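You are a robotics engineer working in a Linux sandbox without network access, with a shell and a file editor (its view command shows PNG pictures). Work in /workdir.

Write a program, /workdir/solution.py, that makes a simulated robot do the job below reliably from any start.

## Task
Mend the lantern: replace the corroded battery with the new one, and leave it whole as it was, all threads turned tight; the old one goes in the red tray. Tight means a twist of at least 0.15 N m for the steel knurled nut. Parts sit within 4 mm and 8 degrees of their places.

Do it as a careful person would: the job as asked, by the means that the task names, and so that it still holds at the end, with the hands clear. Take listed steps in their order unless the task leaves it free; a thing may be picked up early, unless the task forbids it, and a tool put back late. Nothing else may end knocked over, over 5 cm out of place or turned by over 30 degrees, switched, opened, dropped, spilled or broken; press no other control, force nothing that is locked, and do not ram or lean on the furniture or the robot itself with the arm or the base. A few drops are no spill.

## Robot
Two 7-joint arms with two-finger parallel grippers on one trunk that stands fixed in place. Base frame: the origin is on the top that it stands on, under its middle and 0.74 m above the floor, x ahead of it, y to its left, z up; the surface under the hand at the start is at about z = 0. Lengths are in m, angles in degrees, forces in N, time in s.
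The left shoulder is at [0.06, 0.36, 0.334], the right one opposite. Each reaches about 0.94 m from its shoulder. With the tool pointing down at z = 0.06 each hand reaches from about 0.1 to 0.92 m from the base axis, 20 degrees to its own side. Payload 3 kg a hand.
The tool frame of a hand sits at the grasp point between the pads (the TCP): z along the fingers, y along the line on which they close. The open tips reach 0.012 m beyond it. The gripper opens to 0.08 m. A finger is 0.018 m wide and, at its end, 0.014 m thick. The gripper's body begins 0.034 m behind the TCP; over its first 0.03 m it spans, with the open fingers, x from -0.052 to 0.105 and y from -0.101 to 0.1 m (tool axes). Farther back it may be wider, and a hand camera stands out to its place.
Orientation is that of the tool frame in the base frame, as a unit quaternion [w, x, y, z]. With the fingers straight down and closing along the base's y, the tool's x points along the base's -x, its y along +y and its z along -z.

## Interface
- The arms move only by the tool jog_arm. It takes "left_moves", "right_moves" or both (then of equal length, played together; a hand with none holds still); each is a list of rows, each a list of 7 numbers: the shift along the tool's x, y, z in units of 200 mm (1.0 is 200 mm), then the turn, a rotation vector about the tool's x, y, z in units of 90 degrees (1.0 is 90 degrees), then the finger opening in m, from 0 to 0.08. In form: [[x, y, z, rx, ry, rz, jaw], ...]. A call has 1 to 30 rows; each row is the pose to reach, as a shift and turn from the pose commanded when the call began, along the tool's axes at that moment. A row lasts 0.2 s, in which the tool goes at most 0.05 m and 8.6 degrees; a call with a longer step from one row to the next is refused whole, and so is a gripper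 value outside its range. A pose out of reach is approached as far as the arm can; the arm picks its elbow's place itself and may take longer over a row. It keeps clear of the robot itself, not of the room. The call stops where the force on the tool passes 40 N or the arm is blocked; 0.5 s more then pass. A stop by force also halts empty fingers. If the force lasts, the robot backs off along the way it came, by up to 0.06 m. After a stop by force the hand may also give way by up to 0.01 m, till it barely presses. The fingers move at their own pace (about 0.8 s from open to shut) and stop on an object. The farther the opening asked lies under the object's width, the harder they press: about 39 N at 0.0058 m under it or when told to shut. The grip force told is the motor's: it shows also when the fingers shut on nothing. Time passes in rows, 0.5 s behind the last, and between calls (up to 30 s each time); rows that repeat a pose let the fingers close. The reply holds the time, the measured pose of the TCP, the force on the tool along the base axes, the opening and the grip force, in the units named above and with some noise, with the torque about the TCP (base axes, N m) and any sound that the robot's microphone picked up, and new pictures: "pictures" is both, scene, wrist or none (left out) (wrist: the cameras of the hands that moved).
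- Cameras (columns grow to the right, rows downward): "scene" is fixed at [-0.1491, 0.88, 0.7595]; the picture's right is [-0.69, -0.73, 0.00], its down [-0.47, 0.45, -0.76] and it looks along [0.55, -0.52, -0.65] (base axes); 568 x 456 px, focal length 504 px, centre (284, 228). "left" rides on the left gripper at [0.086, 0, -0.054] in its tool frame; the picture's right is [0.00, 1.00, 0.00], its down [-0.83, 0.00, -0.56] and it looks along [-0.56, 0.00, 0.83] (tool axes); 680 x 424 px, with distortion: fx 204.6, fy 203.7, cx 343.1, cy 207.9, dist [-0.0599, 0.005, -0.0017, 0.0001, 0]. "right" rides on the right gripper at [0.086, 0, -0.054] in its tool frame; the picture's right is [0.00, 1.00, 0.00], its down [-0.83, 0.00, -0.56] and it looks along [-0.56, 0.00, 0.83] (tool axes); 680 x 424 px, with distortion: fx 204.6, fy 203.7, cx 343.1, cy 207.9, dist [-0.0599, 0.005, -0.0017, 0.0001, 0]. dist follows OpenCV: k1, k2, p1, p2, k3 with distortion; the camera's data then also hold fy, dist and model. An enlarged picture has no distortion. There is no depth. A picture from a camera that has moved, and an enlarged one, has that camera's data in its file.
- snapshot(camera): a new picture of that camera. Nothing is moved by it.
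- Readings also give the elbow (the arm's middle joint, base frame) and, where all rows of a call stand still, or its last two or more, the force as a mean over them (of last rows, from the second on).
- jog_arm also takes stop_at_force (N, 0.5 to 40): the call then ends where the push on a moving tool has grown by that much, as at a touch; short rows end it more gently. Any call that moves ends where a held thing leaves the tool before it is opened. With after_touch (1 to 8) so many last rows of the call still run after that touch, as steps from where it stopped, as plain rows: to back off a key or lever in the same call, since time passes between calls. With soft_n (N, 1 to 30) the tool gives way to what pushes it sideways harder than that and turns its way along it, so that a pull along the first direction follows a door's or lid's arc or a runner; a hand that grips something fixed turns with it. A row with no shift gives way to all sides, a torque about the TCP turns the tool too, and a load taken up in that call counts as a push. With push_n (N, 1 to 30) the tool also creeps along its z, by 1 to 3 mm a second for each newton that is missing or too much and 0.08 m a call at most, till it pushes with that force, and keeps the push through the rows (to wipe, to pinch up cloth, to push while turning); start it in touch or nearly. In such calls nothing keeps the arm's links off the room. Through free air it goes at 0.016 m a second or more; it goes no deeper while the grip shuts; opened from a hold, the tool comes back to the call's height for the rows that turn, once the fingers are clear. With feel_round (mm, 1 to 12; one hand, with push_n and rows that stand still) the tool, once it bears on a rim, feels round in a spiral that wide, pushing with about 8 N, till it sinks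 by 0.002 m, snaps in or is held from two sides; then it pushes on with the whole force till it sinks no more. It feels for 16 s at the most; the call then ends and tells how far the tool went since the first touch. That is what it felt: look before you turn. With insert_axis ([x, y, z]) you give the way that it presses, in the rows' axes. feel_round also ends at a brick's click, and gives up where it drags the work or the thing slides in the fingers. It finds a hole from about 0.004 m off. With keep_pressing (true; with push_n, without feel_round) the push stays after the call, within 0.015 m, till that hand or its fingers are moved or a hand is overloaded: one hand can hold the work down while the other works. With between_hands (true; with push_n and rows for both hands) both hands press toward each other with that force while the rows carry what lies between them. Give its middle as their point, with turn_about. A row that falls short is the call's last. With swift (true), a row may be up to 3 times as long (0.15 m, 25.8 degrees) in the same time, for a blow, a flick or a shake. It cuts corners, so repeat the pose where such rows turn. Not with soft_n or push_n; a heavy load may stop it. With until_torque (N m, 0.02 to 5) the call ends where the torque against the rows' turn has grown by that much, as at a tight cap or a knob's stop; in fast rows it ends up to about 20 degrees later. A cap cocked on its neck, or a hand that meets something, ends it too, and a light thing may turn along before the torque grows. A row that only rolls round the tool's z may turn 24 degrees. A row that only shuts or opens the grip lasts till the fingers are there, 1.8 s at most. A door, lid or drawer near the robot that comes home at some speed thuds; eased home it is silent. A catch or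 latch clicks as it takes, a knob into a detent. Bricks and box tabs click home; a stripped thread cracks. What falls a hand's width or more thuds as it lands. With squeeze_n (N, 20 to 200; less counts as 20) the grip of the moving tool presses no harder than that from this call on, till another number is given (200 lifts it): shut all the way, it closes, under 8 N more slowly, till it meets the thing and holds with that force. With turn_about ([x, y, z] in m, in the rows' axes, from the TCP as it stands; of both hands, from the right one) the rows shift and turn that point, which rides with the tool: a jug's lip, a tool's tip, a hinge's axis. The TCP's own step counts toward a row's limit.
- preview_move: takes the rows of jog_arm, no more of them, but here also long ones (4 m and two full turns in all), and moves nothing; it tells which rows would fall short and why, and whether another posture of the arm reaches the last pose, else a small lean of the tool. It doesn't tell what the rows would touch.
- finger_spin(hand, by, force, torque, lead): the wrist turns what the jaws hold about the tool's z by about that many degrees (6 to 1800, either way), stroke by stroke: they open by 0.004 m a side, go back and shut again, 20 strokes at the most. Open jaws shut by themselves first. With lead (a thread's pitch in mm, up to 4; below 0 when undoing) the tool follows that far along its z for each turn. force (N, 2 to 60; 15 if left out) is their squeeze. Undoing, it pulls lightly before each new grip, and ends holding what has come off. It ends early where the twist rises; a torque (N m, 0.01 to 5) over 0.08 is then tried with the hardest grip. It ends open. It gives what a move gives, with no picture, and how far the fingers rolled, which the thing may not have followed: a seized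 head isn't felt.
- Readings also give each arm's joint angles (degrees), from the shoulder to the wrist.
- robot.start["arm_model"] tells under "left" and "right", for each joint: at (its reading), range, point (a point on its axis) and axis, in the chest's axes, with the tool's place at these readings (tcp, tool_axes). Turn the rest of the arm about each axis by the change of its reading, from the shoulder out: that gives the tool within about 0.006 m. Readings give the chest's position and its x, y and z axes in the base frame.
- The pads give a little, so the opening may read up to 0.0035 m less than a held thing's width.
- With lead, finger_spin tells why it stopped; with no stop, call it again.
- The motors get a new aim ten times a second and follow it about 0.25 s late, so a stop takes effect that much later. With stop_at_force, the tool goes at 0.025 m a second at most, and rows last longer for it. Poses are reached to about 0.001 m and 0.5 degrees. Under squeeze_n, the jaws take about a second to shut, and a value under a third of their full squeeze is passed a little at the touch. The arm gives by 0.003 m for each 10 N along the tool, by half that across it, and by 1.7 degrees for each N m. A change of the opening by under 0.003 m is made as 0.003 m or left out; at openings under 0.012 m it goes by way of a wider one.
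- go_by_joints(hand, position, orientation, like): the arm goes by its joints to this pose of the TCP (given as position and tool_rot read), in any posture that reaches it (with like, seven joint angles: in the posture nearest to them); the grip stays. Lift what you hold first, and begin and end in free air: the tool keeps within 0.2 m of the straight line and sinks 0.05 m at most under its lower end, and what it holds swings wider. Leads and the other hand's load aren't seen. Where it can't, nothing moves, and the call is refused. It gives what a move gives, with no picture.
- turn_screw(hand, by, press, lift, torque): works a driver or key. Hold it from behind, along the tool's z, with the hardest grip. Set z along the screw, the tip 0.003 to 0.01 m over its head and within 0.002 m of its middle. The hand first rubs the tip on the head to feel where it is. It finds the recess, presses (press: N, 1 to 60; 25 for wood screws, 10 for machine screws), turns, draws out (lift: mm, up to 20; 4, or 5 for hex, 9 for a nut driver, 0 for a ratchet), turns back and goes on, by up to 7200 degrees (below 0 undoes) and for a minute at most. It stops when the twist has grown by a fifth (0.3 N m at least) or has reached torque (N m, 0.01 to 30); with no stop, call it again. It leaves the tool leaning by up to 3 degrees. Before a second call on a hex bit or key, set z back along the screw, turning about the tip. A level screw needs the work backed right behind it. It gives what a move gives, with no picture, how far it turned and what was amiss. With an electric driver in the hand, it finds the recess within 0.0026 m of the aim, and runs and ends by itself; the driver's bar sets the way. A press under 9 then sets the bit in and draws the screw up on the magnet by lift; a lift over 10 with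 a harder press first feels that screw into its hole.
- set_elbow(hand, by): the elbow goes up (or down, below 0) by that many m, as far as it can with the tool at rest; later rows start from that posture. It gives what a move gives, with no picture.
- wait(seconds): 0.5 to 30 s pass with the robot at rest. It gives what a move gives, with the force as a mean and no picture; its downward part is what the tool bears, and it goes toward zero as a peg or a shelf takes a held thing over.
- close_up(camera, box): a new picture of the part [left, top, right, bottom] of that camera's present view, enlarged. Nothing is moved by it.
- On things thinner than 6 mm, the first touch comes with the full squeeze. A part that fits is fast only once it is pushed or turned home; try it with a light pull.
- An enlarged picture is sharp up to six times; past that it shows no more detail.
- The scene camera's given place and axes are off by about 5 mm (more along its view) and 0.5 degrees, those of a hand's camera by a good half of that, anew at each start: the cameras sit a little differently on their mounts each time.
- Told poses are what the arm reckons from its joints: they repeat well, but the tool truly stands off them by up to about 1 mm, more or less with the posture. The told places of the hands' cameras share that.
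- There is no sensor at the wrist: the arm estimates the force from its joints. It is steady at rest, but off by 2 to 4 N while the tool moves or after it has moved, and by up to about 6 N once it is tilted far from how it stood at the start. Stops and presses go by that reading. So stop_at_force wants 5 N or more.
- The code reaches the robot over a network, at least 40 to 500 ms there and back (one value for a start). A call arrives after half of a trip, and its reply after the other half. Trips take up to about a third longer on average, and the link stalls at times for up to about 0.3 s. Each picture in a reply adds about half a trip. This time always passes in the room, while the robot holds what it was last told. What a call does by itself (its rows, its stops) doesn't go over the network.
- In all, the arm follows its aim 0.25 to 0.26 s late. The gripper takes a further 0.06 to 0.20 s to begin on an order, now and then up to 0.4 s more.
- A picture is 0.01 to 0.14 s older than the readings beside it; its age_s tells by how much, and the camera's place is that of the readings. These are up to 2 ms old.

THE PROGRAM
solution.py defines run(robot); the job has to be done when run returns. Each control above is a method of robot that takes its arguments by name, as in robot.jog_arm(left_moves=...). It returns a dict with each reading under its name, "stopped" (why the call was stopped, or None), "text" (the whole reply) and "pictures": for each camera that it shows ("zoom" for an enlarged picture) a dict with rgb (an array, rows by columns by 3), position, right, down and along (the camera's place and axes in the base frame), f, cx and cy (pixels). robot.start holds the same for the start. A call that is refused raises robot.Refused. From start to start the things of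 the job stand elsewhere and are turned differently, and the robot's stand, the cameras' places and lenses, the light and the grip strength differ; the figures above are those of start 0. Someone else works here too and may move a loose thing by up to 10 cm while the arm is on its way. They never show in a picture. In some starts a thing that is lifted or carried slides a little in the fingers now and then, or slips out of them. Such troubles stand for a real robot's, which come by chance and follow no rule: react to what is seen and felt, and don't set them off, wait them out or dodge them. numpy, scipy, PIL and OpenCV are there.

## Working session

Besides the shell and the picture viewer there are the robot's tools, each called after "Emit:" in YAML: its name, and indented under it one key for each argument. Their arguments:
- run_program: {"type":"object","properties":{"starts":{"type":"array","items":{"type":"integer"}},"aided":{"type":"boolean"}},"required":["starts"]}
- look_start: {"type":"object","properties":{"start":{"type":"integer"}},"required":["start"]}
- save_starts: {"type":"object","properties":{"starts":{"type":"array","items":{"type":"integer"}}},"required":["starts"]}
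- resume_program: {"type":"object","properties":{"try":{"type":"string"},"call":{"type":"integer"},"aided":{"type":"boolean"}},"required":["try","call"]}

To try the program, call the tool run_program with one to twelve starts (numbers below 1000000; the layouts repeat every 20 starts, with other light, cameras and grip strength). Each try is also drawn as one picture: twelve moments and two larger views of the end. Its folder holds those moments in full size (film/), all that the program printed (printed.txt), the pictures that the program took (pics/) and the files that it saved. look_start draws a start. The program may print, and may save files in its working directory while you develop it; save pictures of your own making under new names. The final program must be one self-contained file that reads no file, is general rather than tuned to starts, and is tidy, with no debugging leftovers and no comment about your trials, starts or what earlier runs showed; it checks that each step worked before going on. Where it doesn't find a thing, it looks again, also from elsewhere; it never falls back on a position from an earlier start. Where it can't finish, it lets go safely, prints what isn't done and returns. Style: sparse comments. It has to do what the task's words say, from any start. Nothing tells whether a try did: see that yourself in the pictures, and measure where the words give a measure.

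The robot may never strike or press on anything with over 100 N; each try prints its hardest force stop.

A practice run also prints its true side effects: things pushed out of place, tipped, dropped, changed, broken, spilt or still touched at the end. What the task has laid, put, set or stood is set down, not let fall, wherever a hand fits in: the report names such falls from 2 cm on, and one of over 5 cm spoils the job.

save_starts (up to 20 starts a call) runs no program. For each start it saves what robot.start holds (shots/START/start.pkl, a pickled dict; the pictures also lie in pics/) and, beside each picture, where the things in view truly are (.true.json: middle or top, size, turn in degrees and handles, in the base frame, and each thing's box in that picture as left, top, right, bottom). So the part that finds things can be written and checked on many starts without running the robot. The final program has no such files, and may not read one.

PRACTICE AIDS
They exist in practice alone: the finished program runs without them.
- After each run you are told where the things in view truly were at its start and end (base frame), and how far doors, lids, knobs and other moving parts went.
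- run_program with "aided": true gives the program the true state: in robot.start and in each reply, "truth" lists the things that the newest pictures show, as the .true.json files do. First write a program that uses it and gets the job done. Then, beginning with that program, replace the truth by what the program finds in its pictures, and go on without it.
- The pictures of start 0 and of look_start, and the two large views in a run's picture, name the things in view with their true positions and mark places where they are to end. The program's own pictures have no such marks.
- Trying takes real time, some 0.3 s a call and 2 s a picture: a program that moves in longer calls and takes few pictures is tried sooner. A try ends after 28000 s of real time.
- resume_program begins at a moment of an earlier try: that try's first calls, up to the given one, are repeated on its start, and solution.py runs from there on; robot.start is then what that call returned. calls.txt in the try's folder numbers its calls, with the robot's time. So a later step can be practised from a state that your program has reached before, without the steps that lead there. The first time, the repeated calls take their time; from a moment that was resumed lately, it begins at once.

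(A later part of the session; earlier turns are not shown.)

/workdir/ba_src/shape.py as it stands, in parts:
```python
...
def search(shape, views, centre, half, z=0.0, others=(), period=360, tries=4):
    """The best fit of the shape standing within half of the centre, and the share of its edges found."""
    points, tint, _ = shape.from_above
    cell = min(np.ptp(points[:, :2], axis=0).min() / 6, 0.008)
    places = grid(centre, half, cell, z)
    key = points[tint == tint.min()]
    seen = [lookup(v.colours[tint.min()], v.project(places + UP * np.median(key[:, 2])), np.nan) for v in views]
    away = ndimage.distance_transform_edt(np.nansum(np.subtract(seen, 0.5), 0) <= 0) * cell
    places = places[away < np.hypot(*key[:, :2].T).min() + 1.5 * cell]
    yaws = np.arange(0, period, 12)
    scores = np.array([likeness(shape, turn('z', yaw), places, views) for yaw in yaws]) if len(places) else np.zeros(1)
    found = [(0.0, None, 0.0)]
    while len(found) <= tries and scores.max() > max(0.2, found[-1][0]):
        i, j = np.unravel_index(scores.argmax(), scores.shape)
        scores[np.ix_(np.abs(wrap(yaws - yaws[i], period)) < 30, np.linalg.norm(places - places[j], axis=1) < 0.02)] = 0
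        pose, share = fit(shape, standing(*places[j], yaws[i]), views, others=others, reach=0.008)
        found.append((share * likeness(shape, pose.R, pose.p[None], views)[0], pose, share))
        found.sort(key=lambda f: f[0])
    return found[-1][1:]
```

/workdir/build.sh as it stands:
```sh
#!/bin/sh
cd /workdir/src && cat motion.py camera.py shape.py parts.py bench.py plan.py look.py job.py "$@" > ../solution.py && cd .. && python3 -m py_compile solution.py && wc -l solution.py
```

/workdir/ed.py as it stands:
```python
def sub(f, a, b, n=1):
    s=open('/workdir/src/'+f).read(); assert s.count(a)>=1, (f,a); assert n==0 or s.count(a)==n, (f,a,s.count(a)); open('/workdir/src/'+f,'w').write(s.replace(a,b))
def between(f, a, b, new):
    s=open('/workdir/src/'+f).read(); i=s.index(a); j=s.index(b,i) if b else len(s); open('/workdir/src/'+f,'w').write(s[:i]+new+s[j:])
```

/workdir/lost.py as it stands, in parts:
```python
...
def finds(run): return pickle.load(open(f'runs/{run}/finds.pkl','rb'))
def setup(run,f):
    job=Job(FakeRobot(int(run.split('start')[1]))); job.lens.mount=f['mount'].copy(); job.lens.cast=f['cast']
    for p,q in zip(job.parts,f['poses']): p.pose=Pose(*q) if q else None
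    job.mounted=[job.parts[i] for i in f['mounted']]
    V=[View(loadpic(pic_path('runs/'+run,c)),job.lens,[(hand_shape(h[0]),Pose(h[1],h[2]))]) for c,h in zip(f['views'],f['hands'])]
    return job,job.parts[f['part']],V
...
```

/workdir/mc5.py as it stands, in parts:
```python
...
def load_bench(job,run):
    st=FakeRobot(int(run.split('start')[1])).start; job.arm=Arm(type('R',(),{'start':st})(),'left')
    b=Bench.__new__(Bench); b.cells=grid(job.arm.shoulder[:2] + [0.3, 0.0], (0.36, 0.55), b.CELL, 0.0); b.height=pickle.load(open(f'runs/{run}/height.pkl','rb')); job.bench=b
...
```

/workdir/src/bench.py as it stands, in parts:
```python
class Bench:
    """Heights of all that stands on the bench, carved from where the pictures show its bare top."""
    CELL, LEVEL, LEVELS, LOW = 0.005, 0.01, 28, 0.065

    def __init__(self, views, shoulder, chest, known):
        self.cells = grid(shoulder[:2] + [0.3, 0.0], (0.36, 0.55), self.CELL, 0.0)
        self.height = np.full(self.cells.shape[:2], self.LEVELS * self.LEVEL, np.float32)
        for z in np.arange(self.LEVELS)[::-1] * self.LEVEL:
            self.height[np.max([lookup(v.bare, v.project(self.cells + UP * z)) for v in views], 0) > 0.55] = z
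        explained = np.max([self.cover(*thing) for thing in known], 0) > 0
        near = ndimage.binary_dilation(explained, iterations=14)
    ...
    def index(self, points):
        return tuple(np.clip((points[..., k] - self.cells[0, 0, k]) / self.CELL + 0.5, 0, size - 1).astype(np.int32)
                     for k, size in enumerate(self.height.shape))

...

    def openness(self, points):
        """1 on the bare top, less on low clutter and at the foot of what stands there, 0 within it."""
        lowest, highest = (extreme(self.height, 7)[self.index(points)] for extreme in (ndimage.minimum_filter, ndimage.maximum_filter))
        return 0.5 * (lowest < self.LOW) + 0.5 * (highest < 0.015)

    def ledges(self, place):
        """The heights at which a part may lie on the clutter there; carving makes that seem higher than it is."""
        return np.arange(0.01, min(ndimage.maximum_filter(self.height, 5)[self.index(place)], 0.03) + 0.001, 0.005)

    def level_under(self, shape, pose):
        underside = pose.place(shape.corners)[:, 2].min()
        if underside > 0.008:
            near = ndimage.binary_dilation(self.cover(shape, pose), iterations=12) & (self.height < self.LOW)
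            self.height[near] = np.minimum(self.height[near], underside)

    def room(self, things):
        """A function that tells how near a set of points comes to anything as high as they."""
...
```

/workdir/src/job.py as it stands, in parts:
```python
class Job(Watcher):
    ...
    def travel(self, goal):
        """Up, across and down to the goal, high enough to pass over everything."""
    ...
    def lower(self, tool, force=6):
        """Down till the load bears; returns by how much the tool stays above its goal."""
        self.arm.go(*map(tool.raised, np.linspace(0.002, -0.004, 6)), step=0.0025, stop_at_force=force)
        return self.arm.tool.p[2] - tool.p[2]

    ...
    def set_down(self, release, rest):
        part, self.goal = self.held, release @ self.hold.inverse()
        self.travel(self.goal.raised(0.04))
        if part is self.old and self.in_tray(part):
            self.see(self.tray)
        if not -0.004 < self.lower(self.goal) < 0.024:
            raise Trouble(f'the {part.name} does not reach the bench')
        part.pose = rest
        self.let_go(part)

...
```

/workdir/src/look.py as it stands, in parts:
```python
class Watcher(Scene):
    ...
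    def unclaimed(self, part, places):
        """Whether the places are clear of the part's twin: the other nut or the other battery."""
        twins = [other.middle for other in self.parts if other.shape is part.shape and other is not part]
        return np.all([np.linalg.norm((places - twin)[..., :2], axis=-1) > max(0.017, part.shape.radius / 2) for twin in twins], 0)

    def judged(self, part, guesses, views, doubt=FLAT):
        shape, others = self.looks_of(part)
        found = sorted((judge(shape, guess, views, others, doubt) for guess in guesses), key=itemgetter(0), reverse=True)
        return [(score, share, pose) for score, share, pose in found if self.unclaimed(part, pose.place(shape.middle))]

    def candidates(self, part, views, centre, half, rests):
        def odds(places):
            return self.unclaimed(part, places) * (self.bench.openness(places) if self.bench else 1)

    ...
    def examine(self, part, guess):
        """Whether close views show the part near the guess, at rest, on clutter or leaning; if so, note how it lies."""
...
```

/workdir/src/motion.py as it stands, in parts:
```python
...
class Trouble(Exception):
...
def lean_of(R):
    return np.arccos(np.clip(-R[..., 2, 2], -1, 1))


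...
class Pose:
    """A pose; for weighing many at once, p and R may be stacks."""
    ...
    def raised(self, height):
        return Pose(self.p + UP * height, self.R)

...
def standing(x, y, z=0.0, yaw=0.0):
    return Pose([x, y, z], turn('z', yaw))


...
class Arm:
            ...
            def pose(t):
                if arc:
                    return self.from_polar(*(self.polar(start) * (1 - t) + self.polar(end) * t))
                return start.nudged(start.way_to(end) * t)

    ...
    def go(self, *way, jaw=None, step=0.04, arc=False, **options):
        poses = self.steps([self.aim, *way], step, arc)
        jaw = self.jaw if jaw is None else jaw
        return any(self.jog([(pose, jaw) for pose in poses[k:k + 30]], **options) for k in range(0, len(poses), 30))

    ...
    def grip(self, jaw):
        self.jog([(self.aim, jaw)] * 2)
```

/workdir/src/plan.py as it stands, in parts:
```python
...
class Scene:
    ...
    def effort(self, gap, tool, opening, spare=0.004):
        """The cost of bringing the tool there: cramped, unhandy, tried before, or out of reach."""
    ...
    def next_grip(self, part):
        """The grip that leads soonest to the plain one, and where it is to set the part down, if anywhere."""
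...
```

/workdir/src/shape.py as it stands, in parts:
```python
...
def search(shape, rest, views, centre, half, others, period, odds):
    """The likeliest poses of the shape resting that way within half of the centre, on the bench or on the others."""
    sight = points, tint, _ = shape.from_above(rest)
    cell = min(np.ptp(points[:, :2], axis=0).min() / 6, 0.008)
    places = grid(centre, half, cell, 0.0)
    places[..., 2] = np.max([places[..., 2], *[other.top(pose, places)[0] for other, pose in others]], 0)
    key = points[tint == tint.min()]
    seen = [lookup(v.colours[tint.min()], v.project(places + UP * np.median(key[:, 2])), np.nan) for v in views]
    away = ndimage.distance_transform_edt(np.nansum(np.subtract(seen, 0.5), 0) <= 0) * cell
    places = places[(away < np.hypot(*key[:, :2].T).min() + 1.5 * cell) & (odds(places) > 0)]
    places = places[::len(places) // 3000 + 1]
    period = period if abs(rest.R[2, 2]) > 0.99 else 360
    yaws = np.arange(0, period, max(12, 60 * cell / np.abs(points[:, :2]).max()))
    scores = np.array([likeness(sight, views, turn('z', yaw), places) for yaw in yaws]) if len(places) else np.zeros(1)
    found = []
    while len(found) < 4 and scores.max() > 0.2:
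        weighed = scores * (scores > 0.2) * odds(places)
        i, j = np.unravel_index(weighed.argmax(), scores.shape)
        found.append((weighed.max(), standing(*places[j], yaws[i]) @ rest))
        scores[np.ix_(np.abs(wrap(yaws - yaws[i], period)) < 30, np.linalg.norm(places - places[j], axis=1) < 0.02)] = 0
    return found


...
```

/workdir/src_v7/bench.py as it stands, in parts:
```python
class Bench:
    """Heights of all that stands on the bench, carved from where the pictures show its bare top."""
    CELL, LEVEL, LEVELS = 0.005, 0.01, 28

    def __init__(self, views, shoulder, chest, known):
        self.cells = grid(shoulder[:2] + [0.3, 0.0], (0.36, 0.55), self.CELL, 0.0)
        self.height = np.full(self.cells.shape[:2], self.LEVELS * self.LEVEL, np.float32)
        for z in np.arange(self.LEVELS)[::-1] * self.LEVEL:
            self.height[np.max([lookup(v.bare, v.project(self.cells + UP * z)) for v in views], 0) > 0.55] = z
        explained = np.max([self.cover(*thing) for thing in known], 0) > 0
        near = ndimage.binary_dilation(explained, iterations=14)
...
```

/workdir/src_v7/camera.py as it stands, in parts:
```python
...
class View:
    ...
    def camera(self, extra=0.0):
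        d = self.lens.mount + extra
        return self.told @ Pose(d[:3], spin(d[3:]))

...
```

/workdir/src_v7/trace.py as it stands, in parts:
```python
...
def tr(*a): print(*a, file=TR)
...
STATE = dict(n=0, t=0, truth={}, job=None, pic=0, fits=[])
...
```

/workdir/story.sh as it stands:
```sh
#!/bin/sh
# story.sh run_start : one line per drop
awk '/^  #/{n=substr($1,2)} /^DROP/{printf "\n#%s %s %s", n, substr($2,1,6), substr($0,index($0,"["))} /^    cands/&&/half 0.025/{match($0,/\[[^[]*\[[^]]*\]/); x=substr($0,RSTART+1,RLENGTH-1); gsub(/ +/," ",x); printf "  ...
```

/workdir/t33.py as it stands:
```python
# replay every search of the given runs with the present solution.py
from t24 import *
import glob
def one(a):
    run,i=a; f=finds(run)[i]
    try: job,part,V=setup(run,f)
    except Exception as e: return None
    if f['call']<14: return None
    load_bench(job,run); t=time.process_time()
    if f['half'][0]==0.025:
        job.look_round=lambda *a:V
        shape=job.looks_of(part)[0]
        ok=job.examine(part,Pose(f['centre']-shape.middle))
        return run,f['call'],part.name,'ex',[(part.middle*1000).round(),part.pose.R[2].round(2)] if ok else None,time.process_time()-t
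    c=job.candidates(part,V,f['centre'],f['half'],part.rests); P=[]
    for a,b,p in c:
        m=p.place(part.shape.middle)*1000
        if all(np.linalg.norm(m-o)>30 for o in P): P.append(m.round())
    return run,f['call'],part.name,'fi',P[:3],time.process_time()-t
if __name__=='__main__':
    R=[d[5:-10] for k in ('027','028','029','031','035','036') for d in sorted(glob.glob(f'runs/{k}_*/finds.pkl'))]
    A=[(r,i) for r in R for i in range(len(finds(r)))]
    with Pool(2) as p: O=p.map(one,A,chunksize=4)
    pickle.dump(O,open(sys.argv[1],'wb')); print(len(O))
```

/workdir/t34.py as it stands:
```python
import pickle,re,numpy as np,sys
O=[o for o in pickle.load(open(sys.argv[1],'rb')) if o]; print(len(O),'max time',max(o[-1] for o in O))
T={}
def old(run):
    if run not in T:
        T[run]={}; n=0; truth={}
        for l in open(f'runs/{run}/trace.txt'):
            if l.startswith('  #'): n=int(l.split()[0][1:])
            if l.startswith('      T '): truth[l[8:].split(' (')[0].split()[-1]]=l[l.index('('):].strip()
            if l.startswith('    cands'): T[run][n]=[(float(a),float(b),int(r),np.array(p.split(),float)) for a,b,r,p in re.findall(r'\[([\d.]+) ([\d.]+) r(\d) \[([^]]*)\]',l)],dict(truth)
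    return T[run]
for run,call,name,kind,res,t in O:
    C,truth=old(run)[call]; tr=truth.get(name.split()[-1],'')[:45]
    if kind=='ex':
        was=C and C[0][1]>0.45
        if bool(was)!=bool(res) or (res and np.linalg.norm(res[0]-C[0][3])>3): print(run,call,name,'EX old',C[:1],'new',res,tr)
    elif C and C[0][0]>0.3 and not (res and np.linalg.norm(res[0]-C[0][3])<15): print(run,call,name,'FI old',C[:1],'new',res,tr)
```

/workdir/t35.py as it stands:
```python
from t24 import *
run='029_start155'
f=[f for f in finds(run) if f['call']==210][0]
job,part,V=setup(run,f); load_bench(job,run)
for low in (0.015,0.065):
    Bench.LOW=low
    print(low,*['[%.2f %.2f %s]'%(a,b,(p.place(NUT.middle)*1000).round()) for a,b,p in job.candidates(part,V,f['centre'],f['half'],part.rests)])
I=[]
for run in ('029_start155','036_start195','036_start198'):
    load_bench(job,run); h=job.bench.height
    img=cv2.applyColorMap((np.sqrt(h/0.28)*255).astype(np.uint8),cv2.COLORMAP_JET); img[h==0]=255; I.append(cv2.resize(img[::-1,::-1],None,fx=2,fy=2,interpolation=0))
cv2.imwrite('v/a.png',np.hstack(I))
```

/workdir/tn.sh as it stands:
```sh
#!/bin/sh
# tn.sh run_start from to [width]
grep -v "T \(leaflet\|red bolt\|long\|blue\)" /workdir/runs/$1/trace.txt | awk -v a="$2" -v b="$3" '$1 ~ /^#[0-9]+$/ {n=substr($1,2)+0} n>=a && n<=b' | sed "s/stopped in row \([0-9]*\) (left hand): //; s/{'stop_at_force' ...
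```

View /workdir/v/a.png

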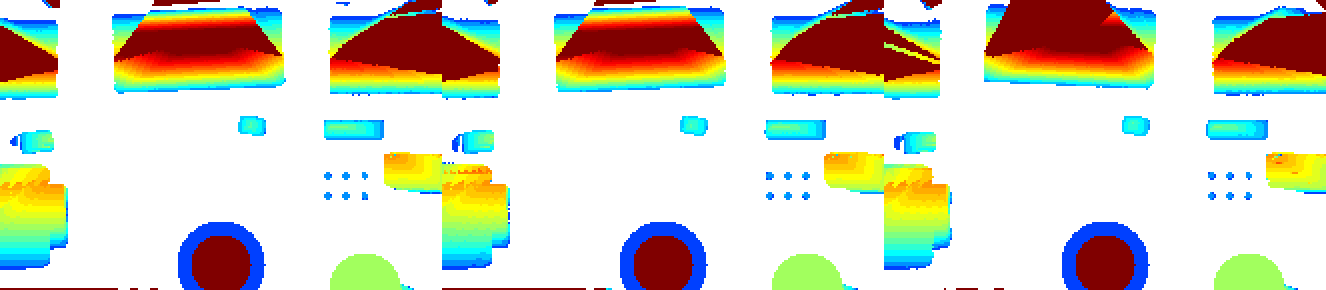

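```bash
cd /workdir && cat > e9.py <<'E'
from ed import *
between('bench.py','    def openness(','    def ledges(','''    def openness(self, places, views):
        """The share of the views in which nothing tall hides each place; halved on and beside clutter."""
        rays = np.linspace(places, [[view.camera().p] for view in views], 14)[2:-3]
        shown = np.all(self.height[self.index(rays)] < rays[..., 2], 0).mean(0)
        return shown / (1 + (ndimage.maximum_filter(self.height, 5)[self.index(places)] > 0.015))

''')
sub('bench.py','CELL, LEVEL, LEVELS, LOW = 0.005, 0.01, 28, 0.065','CELL, LEVEL, LEVELS = 0.005, 0.01, 28')
sub('bench.py','self.height < self.LOW','self.height < 0.065')
sub('look.py','self.bench.openness(places)','self.bench.openness(places, views)')
sub('shape.py','''    places = places[(away < np.hypot(*key[:, :2].T).min() + 1.5 * cell) & (odds(places) > 0)]
''','''    places = places[away < np.hypot(*key[:, :2].T).min() + 1.5 * cell]
    places = places[np.broadcast_to(odds(places) > 0, len(places))]
''')
E
python3 e9.py; sed -i 's/for low in (0.015,0.065)/for low in (0,)/' t35.py; python3 t35.py; sed -i 's/^    if f\[.call.\]<14: return None/    if f["call"]<14 or (len(sys.argv)>2 and f["half"][0]==0.025): return None/' t33.py; time python3 t33.py new2.pkl fi;  python3 t34.py new2.pkl | sed 's/array//g; s/  */ /g'
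```

```text
0 [0.44 0.69 [232.  76.   7.]] [0.20 0.53 [521.  90.  11.]] [0.16 0.44 [ 67. 273.   7.]] [0.09 0.32 [ 63. 277.   7.]] [0.07 0.21 [558.  90.  11.]] [0.05 0.19 [567.  85.  11.]] [0.04 0.15 [613.  86.   7.]]
672
127 max time 9.952592721999999
029_start153 264 nut FI old [(0.31, 0.6, 1, ([493., 282., 11.]))] new [([400., 411., 132.]), ([375., 377., 138.])] (0.33, 0.62, 0.007, 106.0, 0) (0.4, 0.412, 0.
036_start195 160 nut FI old [(0.68, 0.81, 0, ([350., 231., 7.]))] new [([397., 284., 11.]), ([493., 84., 7.]), ([386., 93., 7.])] 
036_start195 473 nut FI old [(0.73, 0.94, 0, ([401., 369., 138.]))] new [([400., 290., 11.]), ([386., 96., 7.])] 
real	3m59.792s
user	7m45.953s
sys	0m8.303s
```

```bash
cd /workdir && cat > e9.py <<'E'
from ed import *
sub('shape.py','places = places[np.broadcast_to(odds(places) > 0, len(places))]','places = places[odds(places) > 0]')
between('look.py','        twins = [other.middle','    def judged(','''        twins = np.reshape([other.middle for other in self.parts if other.shape is part.shape and other is not part], (-1, 3))
        return np.all(np.linalg.norm((places[..., None, :] - twins)[..., :2], axis=-1) > max(0.017, part.shape.radius / 2), -1)

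''')
E
python3 e9.py; cat > t32.py <<'E'
from t24 import *
run='036_start195'
F=finds(run)
for f in F:
    if f['call'] in (160,167,320,327,473):
        job,part,V=setup(run,f); load_bench(job,run); part=job.nuts[1] if f['call']<400 else part
        job.look_round=lambda *a:V
        t=time.process_time()
        ok=job.examine(part,Pose([0.40,0.29,0.0]))
        print(f['call'],ok,part.middle,part.pose.R[2].round(2),'%.1fs'%(time.process_time()-t))
        for n in range(5):
            g,place=job.next_grip(part)
            if g is part.grip: break
            tool=part.pose@g; print('   ',(g.p*1000).round(1),'lean %.0f'%np.degrees(lean_of(tool.R)),'tcp',tool.p,'eff',job.effort(job.room(part),tool,g.opening),place and place[1].R[2].round(1)); part.pose=place[1]
E
python3 t32.py
```

```text
160 True [0.3959 0.284  0.022 ] [0. 0. 1.] 1.7s
    [ 0.  0. 16.] lean 0 tcp [0.3959 0.284  0.031 ] eff 0.5062499642372131 [0. 0. 1.]
167 True [0.396  0.2848 0.027 ] [-0.  0. -1.] 2.1s
    [-2.7  0.  -3.5] lean 20 tcp [0.3956 0.2821 0.0375] eff 0.05625000223517418 [-1.  0.  0.]
    [ 7.5  0.  10.2] lean 20 tcp [0.3324 0.1822 0.0181] eff 0.5062499642372131 [0. 0. 1.]
320 True [0.3961 0.2848 0.022 ] [0. 0. 1.] 1.6s
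    [-1.4  0.  18.9] lean 10 tcp [0.3959 0.2834 0.0339] eff 0.05648276209831238 [0. 0. 1.]
327 True [0.3965 0.2848 0.022 ] [0. 0. 1.] 2.2s
    [-1.4  0.  18.9] lean 10 tcp [0.3963 0.2835 0.0339] eff 0.05625000223517418 [0. 0. 1.]
473 True [0.3962 0.2845 0.022 ] [0. 0. 1.] 1.6s
    [-1.4  0.  18.9] lean 10 tcp [0.3955 0.2832 0.0339] eff 0.03059198148548603 [0. 0. 1.]
```

```bash
cd /workdir && cat > e9.py <<'E'
from ed import *
sub('bench.py','0.03) + 0.001, 0.005)','0.03) + 0.001, 0.0025)')
sub('job.py','np.linspace(0.002, -0.004, 6)','np.linspace(0.002, -0.008, 9)')
sub('job.py','if not -0.004 < self.lower(self.goal)','if not -0.007 < self.lower(self.goal)')
E
python3 e9.py; python3 t32.py | grep True
```

```text
160 True [0.3959 0.284  0.022 ] [0. 0. 1.] 2.5s
167 True [0.396  0.2848 0.027 ] [-0.  0. -1.] 3.3s
320 True [0.3961 0.2848 0.022 ] [0. 0. 1.] 2.4s
327 True [0.3963 0.2849 0.0245] [ 0.  0. -1.] 3.1s
473 True [0.3962 0.2845 0.022 ] [0. 0. 1.] 2.3s
```

```bash
cd /workdir && cat src/x6.py; ./tn.sh 036_start180 250 268 170
```

```text
QUIET = True
RNG = np.random.default_rng()
_jog = Arm.jog
SLIPS = []
def _slipjog(self, rows, pressing=False, **options):
    job = STATE['job']; part = job.held
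    callers = [sys._getframe(k).f_code.co_name for k in range(1, 5)]
    if part and part is not job.body and 'travel' in callers and not options and len(rows) > 2 and job.grip is part.grip and sum(p is part for p in SLIPS) < 1 and RNG.random() < 0.4:
        high = [k for k, (pose, _) in enumerate(rows) if (pose @ job.hold).p[2] > 0.06]
        if high:
            k = high[int(len(high) * RNG.random() ** 2)]; SLIPS.append(part)
            tr('DROP', part.name, 'row', k, 'of', len(rows), (rows[k][0] @ job.hold).p)
            _jog(self, rows[:k + 1] + [(pose, job.grip.width + 0.008) for pose, _ in (rows + rows[-1:])[k + 1:k + 2]])
            self.grip(0.0)
            raise Trouble('slip')
    return _jog(self, rows, pressing, **options)
Arm.jog = _slipjog
  #250 t658 jog3  [0.3713, 0.4245, 0.1653] yaw -73.7 tilt 0.3 f [0.0, 1.9, 0.0] w 0.0589 q [-47 -27  44]  
  #251 close_up [123, 90, 504, 328]
    fit BODY fit_lantern [ 0.3707  0.4248 -0.    ] yaw -73.8 tilt 0.0 moved [-0.5  0.   0. ] 0.0 share 0.90 
    fit BATTERY see [0.3713 0.4246 0.005 ] yaw -74.0 tilt 0.0 moved [ 0.6 -0.3  0. ] -0.2 share 0.95 
REFIT contact bridge t658
PICK_UP contact bridge t658
SET_RIGHT contact bridge t658
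    grip plain [ 0.  0. 14.] w 0.0194 lean 0 effort 0.34 0.1s
LIFT contact bridge t658
  #252 t662 jog11  [0.439, 0.1501, 0.2163] yaw -80.2 tilt 0.2 f [0.0, 2.1, 0.6] w 0.032 q [-41 -26  71]  
  #253 t669 jog4 sf15 [0.4397, 0.1511, 0.0739] yaw -80.6 tilt 0.2 f [1.1, 1.6, 2.5] w 0.032 q [-89 -25 126]  
  #254 close_up [211, 120, 470, 282]
    fit BRIDGE see [0.4398 0.1509 0.    ] yaw -80.4 tilt 0.0 moved [-0.2  0.5  0. ] 0.0 share 0.99 
  #255 t671 jog1  [0.4398, 0.1512, 0.0586] yaw -80.5 tilt 0.1 f [-0.1, 1.4, 2.4] w 0.032 q [-93 -28 130]  
  #256 t674 jog12 sf7 [0.4401, 0.151, 0.0241] yaw -80.6 tilt 0.0 f [-0.5, 1.7, 2.3] w 0.032 q [-100  -33  139] STOP touch 
!! Trouble the hand met something at the contact bridge
RECOVER t674
FREE_HAND t674
  #257 t675 jog1  [0.4401, 0.151, 0.0241] yaw -80.6 tilt 0.2 f [-0.5, 1.9, 1.7] w 0.032 q [-100  -33  139]  
  #258 t677 jog2  [0.4401, 0.1509, 0.0242] yaw -80.6 tilt 0.2 f [-0.3, 1.5, 1.4] w 0.04 q [-100  -33  139]  
  #259 t679 jog4  [0.4395, 0.1507, 0.0641] yaw -80.6 tilt 0.2 f [1.2, 1.0, 0.0] w 0.04 q [-92 -27 129]  
REFIT contact bridge t679
PICK_UP contact bridge t679
SET_RIGHT contact bridge t679
    grip plain [ 0.  0. 14.] w 0.0194 lean 0 effort 1.34 0.1s
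LIFT contact bridge t679
  #260 t680 jog2  [0.4397, 0.1509, 0.0746] yaw -80.2 tilt 0.2 f [0.4, 1.5, -0.3] w 0.031 q [-89 -25 126]  
  #261 t682 jog1 sf15 [0.4397, 0.1509, 0.0745] yaw -80.2 tilt 0.1 f [0.5, 1.5, 0.0] w 0.031 q [-89 -25 126]  
  #262 close_up [211, 119, 471, 281]
    fit BRIDGE see [0.4524 0.1558 0.    ] yaw -81.7 tilt 0.0 moved [12.6  4.9  0. ] -1.3 share 0.52 
  #263 t684 jog1  [0.4525, 0.156, 0.0594] yaw -81.6 tilt 0.1 f [-1.6, 1.3, 2.4] w 0.031 q [-95 -29 131]  
  #264 t687 jog12 sf7 [0.4526, 0.1553, 0.0144] yaw -81.6 tilt 0.1 f [-0.6, 1.7, 1.7] w 0.031 q [-103  -35  141]  
  #265 t689 jog2  [0.4526, 0.1552, 0.0145] yaw -81.6 tilt 0.2 f [-0.5, 1.6, 1.6] w 0.0189 q [-103  -35  141]  
  #266 close_up [184, 162, 495, 355]
    fit BRIDGE sight [0.4525 0.1551 0.0006] yaw -82.2 tilt 0.9 moved [ 0.1 -1.   0.1] -0.7 share 0.40 
  #267 t691 jog2  [0.4525, 0.1552, 0.0145] yaw -81.6 tilt 0.2 f [-0.6, 1.7, 1.7] w 0.031 q [-103  -35  141]  
!! Trouble the contact bridge is not where it was
RECOVER t691
FREE_HAND t691
  #268 t692 jog1  [0.4526, 0.1552, 0.0145] yaw -81.6 tilt 0.2 f [-0.6, 1.6, 1.7] w 0.031 q [-103  -35  141]  
```

```bash
cd /workdir && cat > src/x9.py <<'E'


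QUIET = True
RNG = np.random.default_rng()
_sd = Job.set_down
DONE = []
def _on_carton(self, release, rest):
    part = self.held
    chosen_parts = [self.nuts[1], (self.bridge, self.handle)[int(self.home.p[0] * 1000) % 2]]
    if part in chosen_parts and part not in DONE:
        DONE.append(part)
        c = [t for t in sum(STATE['alltruth'], []) if 'carton' in t['name']][-1]['centre']
        gap = self.room(part)
        poses = [standing(c[0] + RNG.uniform(-.008, .008), c[1] + RNG.uniform(-.015, .015), 0.06, yaw) for yaw in range(0, 360, 15)]
        pose = min(poses, key=lambda p: float(self.effort(gap, p @ self.grip, self.grip.opening)) + RNG.random() * 0.05)
        goal = pose @ self.grip
        self.travel(goal)
        self.lower(goal.raised(-0.041))
        tr('DROP', part.name, pose.p)
        self.arm.grip(self.grip.opening)
        self.arm.go(self.arm.aim.raised(0.1), step=0.02)
        self.arm.grip(0.0)
        raise Trouble('slip')
    return _sd(self, release, rest)
Job.set_down = _on_carton
E
./build.sh trace.py x9.py
```

```text
1769 solution.py
```

Emit:
run_program:
  starts: [195,198,201,204]
  aided: true

```text
start 195: the program ran to its end; ended at 1366 s after 624 calls; force stops 0; side effects: none; picture: runs/037_start195/film.png
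truly, at the start (base frame, m): orange lantern middle [0.23, 0.386, 0.074], turned -63.0 degrees; new battery middle [0.21, 0.269, 0.053], turned -87.0 degrees; lantern hood middle [0.251, 0.396, 0.101], turned -63.0 degrees; lantern handle middle [0.251, 0.396, 0.147], turned -63.0 degrees; steel knurled nut middle [0.231, 0.435, 0.138], turned -63.0 degrees; steel knurled nut middle [0.27, 0.358, 0.138], turned -63.0 degrees; scrap tray top [0.302, 0.586, 0.004], turned -119.0 degrees; leaflet middle [0.582, -0.12, 0.133], turned -90.0 degrees; leaflet middle [0.593, 0.419, 0.133], turned -88.0 degrees; long valve cover middle [0.398, 0.03, 0.007], turned -90.0 degrees; red tray middle [0.302, 0.586, 0.015], turned -119.0 degrees; refilled battery middle [0.298, -0.12, 0.058], turned -90.0 degrees; red bolt carton middle [0.408, 0.284, 0.01], turned -98.0 degrees; rubber valve cap middle [0.283, 0.002, 0.006], turned -90.0 degrees; rubber valve cap middle [0.283, 0.048, 0.006], turned -90.0 degrees
truly, at the end (base frame, m): orange lantern middle [0.232, 0.387, 0.074], turned -63.0 degrees; new battery middle [0.252, 0.398, 0.058], turned -64.0 degrees; lantern hood middle [0.252, 0.398, 0.101], turned -63.0 degrees; lantern handle middle [0.252, 0.397, 0.147], turned -63.0 degrees; steel knurled nut middle [0.233, 0.436, 0.138], turned -67.0 degrees; steel knurled nut middle [0.271, 0.359, 0.138], turned 131.0 degrees; corroded battery middle [0.303, 0.582, 0.057], turned -75.0 degrees; scrap tray top [0.302, 0.586, 0.004], turned -119.0 degrees; red tray middle [0.302, 0.586, 0.015], turned -119.0 degrees; red bolt carton middle [0.408, 0.284, 0.01], turned -98.0 degrees; plate pack middle [0.371, -0.416, 0.06], turned -90.0 degrees; plate pack middle [0.371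, -0.478, 0.06], turned -90.0 degrees; plate pack middle [0.265, -0.416, 0.06], turned -90.0 degrees; plate pack middle [0.265, -0.478, 0.06], turned -90.0 degrees; leaflet middle [0.593, 0.419, 0.133], turned -88.0 degrees; drying board middle [0.318, -0.478, 0.01], turned -90.0 degrees
truly, parts that move: flat brown box inner wall turns from 90 (shut) to 0 (open) degrees: 0 at the start, 0 to 0 on the way, 0 at the end; flat brown box right front ear turns from 90 (shut) to 0 (open) degrees: -0 at the start, -0 to -0 on the way, -0 at the end; flat brown box wall top turns from 90 (shut) to 0 (open) degrees: -0 at the start, -0 to -0 on the way, -0 at the end; flat brown box right side turns from 90 (shut) to 0 (open) degrees: -0 at the start, -0 to -0 on the way, -0 at the end; flat brown box front wall turns from 90 (shut) to 0 (open) degrees: -0 at the start, -0 to -0 on the way, -0 at the end; flat brown box left front ear turns from 90 (shut) to 0 (open) degrees: -0 at the start, -0 to -0 on the way, -0 at the end
t=1366 calls=624

start 198: the program ran to its end; ended at 1791 s after 675 calls; force stops 0; side effects: none; picture: runs/037_start198/film.png
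truly, at the start (base frame, m): orange lantern middle [0.246, 0.354, 0.074], turned -71.0 degrees; new battery middle [0.276, 0.231, 0.053], turned -122.0 degrees; lantern hood middle [0.268, 0.362, 0.101], turned -71.0 degrees; lantern handle middle [0.268, 0.362, 0.147], turned -71.0 degrees; steel knurled nut middle [0.254, 0.402, 0.138], turned -71.0 degrees; steel knurled nut middle [0.282, 0.321, 0.138], turned -71.0 degrees; scrap tray top [0.302, 0.508, 0.004], turned -89.0 degrees; leaflet middle [0.604, 0.448, 0.133], turned -92.0 degrees; red tray middle [0.302, 0.508, 0.015], turned -89.0 degrees; leaflet middle [0.582, -0.12, 0.133], turned -90.0 degrees; long valve cover middle [0.398, 0.03, 0.007], turned -90.0 degrees; rubber valve cap middle [0.283, 0.094, 0.006], turned -90.0 degrees; red bolt carton middle [0.408, 0.284, 0.01], turned -98.0 degrees; rubber valve cap middle [0.283, 0.048, 0.006], turned -90.0 degrees; rubber valve cap middle [0.283, 0.002, 0.006], turned -90.0 degrees
truly, at the end (base frame, m): orange lantern middle [0.379, 0.38, 0.074], turned -76.0 degrees; new battery middle [0.276, 0.231, 0.053], turned -122.0 degrees; contact bridge middle [0.402, 0.386, 0.111], turned -76.0 degrees; lantern hood middle [0.402, 0.386, 0.102], turned -76.0 degrees; lantern handle middle [0.402, 0.386, 0.147], turned -76.0 degrees; steel knurled nut middle [0.431, 0.18, 0.007], turned 131.0 degrees; steel knurled nut middle [0.404, 0.27, 0.026], turned -66.0 degrees; scrap tray top [0.302, 0.508, 0.004], turned -89.0 degrees; plate pack middle [0.371, -0.416, 0.06], turned -90.0 degrees; plate pack middle [0.371, -0.478, 0.06], turned -90.0 degrees; plate pack middle [0.265, -0.416, 0.06], turned -90.0 degrees; plate pack middle [0.265,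 -0.478, 0.06], turned -90.0 degrees; drying board middle [0.318, -0.478, 0.01], turned -90.0 degrees; rubber valve cap middle [0.233, 0.048, 0.006], turned -90.0 degrees; rubber valve cap middle [0.233, 0.094, 0.006], turned -90.0 degrees; rubber valve cap middle [0.233, 0.002, 0.006], turned -90.0 degrees
truly, parts that move: flat brown box inner wall turns from 90 (shut) to 0 (open) degrees: 0 at the start, 0 to 0 on the way, 0 at the end; flat brown box right front ear turns from 90 (shut) to 0 (open) degrees: -0 at the start, -0 to -0 on the way, -0 at the end; flat brown box wall top turns from 90 (shut) to 0 (open) degrees: -0 at the start, -0 to -0 on the way, -0 at the end
Stopped: the arm fell short. Not done: take off the nut; take off the handle; take off the hood; take off the contact bridge; put the corroded battery in the tray; fit the new battery; fit the contact bridge; fit the hood; fit the handle; fit and tighten the nuts; stand the lantern back; lift the hand clear
t=1791 calls=675

start 201: the program ran to its end; ended at 1451 s after 668 calls; force stops 0; side effects: none; picture: runs/037_start201/film.png
truly, at the start (base frame, m): orange lantern middle [0.231, 0.401, 0.074], turned -83.0 degrees; new battery middle [0.337, 0.326, 0.053], turned -90.0 degrees; lantern hood middle [0.254, 0.403, 0.101], turned -83.0 degrees; lantern handle middle [0.254, 0.403, 0.147], turned -83.0 degrees; steel knurled nut middle [0.248, 0.446, 0.138], turned -83.0 degrees; steel knurled nut middle [0.259, 0.361, 0.138], turned -83.0 degrees; scrap tray top [0.235, 0.641, 0.004], turned -67.0 degrees; leaflet middle [0.582, -0.12, 0.133], turned -90.0 degrees; leaflet middle [0.607, 0.409, 0.133], turned -94.0 degrees; long valve cover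 middle [0.398, 0.03, 0.007], turned -90.0 degrees; rubber valve cap middle [0.283, 0.094, 0.006], turned -90.0 degrees; rubber valve cap middle [0.283, 0.048, 0.006], turned -90.0 degrees; red tray middle [0.235, 0.641, 0.015], turned -67.0 degrees; red bolt carton middle [0.408, 0.284, 0.01], turned -98.0 degrees; rubber valve cap middle [0.283, 0.002, 0.006], turned -90.0 degrees; refilled battery middle [0.298, -0.12, 0.058], turned -90.0 degrees
truly, at the end (base frame, m): orange lantern middle [0.231, 0.403, 0.074], turned -83.0 degrees; new battery middle [0.255, 0.405, 0.058], turned -84.0 degrees; contact bridge middle [0.255, 0.406, 0.111], turned -84.0 degrees; lantern hood middle [0.253, 0.406, 0.101], turned -84.0 degrees; lantern handle middle [0.253, 0.405, 0.147], turned -83.0 degrees; steel knurled nut middle [0.249, 0.448, 0.138], turned 113.0 degrees; steel knurled nut middle [0.259, 0.363, 0.138], turned -48.0 degrees; corroded battery middle [0.236, 0.638, 0.057], turned -60.0 degrees; scrap tray top [0.235, 0.641, 0.004], turned -67.0 degrees; red bolt carton middle [0.408, 0.284, 0.01], turned -98.0 degrees; plate pack middle [0.371, -0.416, 0.06], turned -90.0 degrees; plate pack middle [0.371, -0.478, 0.06], turned -90.0 degrees; plate pack middle [0.265, -0.416, 0.06], turned -90.0 degrees; plate pack middle [0.265, -0.478, 0.06], turned -90.0 degrees; red tray middle [0.235, 0.641, 0.015], turned -67.0 degrees; leaflet middle [0.607, 0.409, 0.133], turned -94.0 degrees
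truly, parts that move: flat brown box inner wall turns from 90 (shut) to 0 (open) degrees: 0 at the start, 0 to 0 on the way, 0 at the end; flat brown box right front ear turns from 90 (shut) to 0 (open) degrees: -0 at the start, -0 to -0 on the way, -0 at the end; flat brown box wall top turns from 90 (shut) to 0 (open) degrees: -0 at the start, -0 to -0 on the way, -0 at the end; flat brown box front wall turns from 90 (shut) to 0 (open) degrees: -0 at the start, -0 to -0 on the way, -0 at the end; flat brown box right side turns from 90 (shut) to 0 (open) degrees: -0 at the start, -0 to -0 on the way, -0 at the end; flat brown box right back ear turns from 90 (shut) to 0 (open) degrees: 0 at the start, 0 to 0 on the way, 0 at the end
t=1450 calls=668

start 204: the program ran to its end; ended at 1362 s after 690 calls; force stops 0; side effects: kit bolts was pushed out of place; picture: runs/037_start204/film.png
truly, at the start (base frame, m): orange lantern middle [0.288, 0.418, 0.074], turned -99.0 degrees; new battery middle [0.325, 0.298, 0.053], turned -60.0 degrees; lantern hood middle [0.311, 0.415, 0.101], turned -99.0 degrees; lantern handle middle [0.311, 0.415, 0.147], turned -99.0 degrees; steel knurled nut middle [0.317, 0.457, 0.138], turned -99.0 degrees; steel knurled nut middle [0.305, 0.372, 0.138], turned -99.0 degrees; scrap tray top [0.338, 0.589, 0.004], turned -122.0 degrees; leaflet middle [0.582, -0.12, 0.133], turned -90.0 degrees; long valve cover middle [0.398, 0.03, 0.007], turned -90.0 degrees; red tray middle [0.338, 0.589, 0.015], turned -122.0 degrees; leaflet middle [0.613, 0.321, 0.133], turned -89.0 degrees; refilled battery middle [0.298, -0.12, 0.058], turned -90.0 degrees; rubber valve cap middle [0.283, 0.002, 0.006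], turned -90.0 degrees; rubber valve cap middle [0.283, 0.048, 0.006], turned -90.0 degrees; rubber valve cap middle [0.283, 0.094, 0.006], turned -90.0 degrees; red bolt carton middle [0.408, 0.284, 0.01], turned -98.0 degrees
truly, at the end (base frame, m): orange lantern middle [0.29, 0.418, 0.074], turned -99.0 degrees; new battery middle [0.311, 0.414, 0.058], turned -99.0 degrees; contact bridge middle [0.312, 0.414, 0.111], turned -98.0 degrees; lantern hood middle [0.311, 0.414, 0.101], turned -99.0 degrees; lantern handle middle [0.311, 0.414, 0.147], turned -99.0 degrees; steel knurled nut middle [0.319, 0.457, 0.138], turned 102.0 degrees; steel knurled nut middle [0.306, 0.372, 0.138], turned -108.0 degrees; corroded battery middle [0.338, 0.587, 0.057], turned 0.0 degrees; scrap tray top [0.338, 0.589, 0.004], turned -122.0 degrees; red tray middle [0.338, 0.589, 0.015], turned -122.0 degrees; plate pack middle [0.371, -0.416, 0.06], turned -90.0 degrees; leaflet middle [0.614, 0.321, 0.133], turned -89.0 degrees; plate pack middle [0.371, -0.478, 0.06], turned -90.0 degrees; red bolt carton middle [0.477, 0.257, 0.01], turned -128.0 degrees; plate pack middle [0.265, -0.416, 0.06], turned -90.0 degrees; plate pack middle [0.265, -0.478, 0.06], turned -90.0 degrees
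truly, parts that move: flat brown box right front ear turns from 90 (shut) to 0 (open) degrees: -0 at the start, -0 to -0 on the way, -0 at the end; flat brown box inner wall turns from 90 (shut) to 0 (open) degrees: 0 at the start, 0 to 0 on the way, 0 at the end; flat brown box wall top turns from 90 (shut) to 0 (open) degrees: -0 at the start, -0 to -0 on the way, -0 at the end; flat brown box front wall turns from 90 (shut) to 0 (open) degrees: -0 at the start, -0 to -0 on the way, -0 at the end; flat brown box left front ear turns from 90 (shut) to 0 (open) degrees: -0 at the start, -0 to -0 on the way, -0 at the end; flat brown box right side turns from 90 (shut) to 0 (open) degrees: -0 at the start, -0 to -0 on the way, -0 at the end
t=1362 calls=690
```

```bash
cd /workdir && for s in 195 198 201 204; do echo == $s; ./story.sh 037_start$s 900; done; grep "T red bolt" runs/037_start204/trace.txt | head
```

```text
== 195
 ML
#153 nut [0.4002 0.2739 0.06  ] {0.48 0.60 r0 [400 274 27]} G {0.62 0.71 r0 [319 179 7]}
#231 contac [0.4107 0.2784 0.06  ] {0.21 0.46 r3 [435 263 21]} G {0.66 0.77 r0 [160 659 6]} G {0.44 0.72 r0 [420 510 52]} !333(stopped in row 4 (left hand): the ) {0.57 0.68 r0 [150 657 6]} G {0.67 0.77 r0 [152 669 6]} !514(stopped in row 4 (left hand): the ) {0.58 0.66 r0 [382 212 7]}
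== 198
 ML
#153 nut [0.4045 0.2698 0.06  ] {0.05 0.27 r0 [412 382 175]} {0.07 0.25 r2 [261 223 107]} {0.11 0.38 r1 [413 389 179]} {0.05 0.25 r1 [264 222 111]} !210(the arm fell short) {} {0.05 0.23 r1 [407 384 179]} {0.08 0.27 r2 [275 214 107]} {0.06 0.23 r0 [277 215 107]} {0.06 0.25 r1 [391 422 142]} !270(the arm fell short) {} {0.08 0.23 r2 [264 227 107]} {} {0.06 0.23 r2 [277 217 107]} {0.04 0.24 r0 [390 419 138]} !330(the arm fell short) {} {0.06 0.26 r2 [275 215 107]} {0.06 0.27 r1 [420 379 179]} {0.07 0.23 r2 [264 228 107]} !383(the arm fell short) {} {0.07 0.23 r2 [278 219 107]} {} {0.06 0.26 r0 [276 215 107]} {} !443(the arm fell short) {0.05 0.26 r1 [421 379 179]} {0.07 0.27 r0 [277 215 107]} {0.05 0.27 r1 [419 376 179]} {0.06 0.30 r1 [263 225 111]} !496(the arm fell short) {0.07 0.28 r1 [419 388 179]} {0.06 0.26 r0 [276 215 107]} {} {0.05 0.21 r2 [261 223 107]} {} !555(the arm fell short)
== 201
 ML
#153 nut [0.3663 0.8112 0.06  ] {0.19 0.44 r1 [376 815 26]} {0.10 0.20 r2 [482 780 7]} {0.18 0.42 r0 [372 813 17]} G {0.53 0.63 r0 [420 689 7]}
#226 handle [0.3736 0.8079 0.06  ] {0.67 0.87 r0 [373 808 42]} G {0.57 0.73 r0 [339 199 22]} G {0.60 0.84 r0 [350 700 52]} !351(the contact bridge is not where it) {0.57 0.67 r0 [425 525 6]} K {0.81 0.98 r0 [406 531 6]} G {0.71 0.79 r0 [390 620 6]} !412(the lantern is not where it was) {0.49 0.82 r0 [301 496 73]}
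== 204
 ML !150(stopped in row 4 (left hand): the ) studs0.92 !168(the lantern is not where it was) {0.46 0.71 r0 [453 346 73]} !196(the lantern is not where it was) {0.42 0.64 r0 [358 349 73]}
#226 nut [0.4701 0.2482 0.06  ] {0.19 0.46 r0 [474 255 7]} G {0.69 0.79 r0 [329 159 7]} !271(the new battery is not where it wa) {0.52 0.81 r0 [330 251 52]}
#327 contac [0.4771 0.2626 0.06  ] {0.19 0.43 r3 [479 268 6]} G {0.79 0.92 r0 [420 699 6]} G {0.57 0.82 r0 [410 459 52]}
      T red bolt carton (0.408, 0.284, 0.01, -98.0, 0)
      T red bolt carton (0.477, 0.257, 0.01, -128.0, 0)
```

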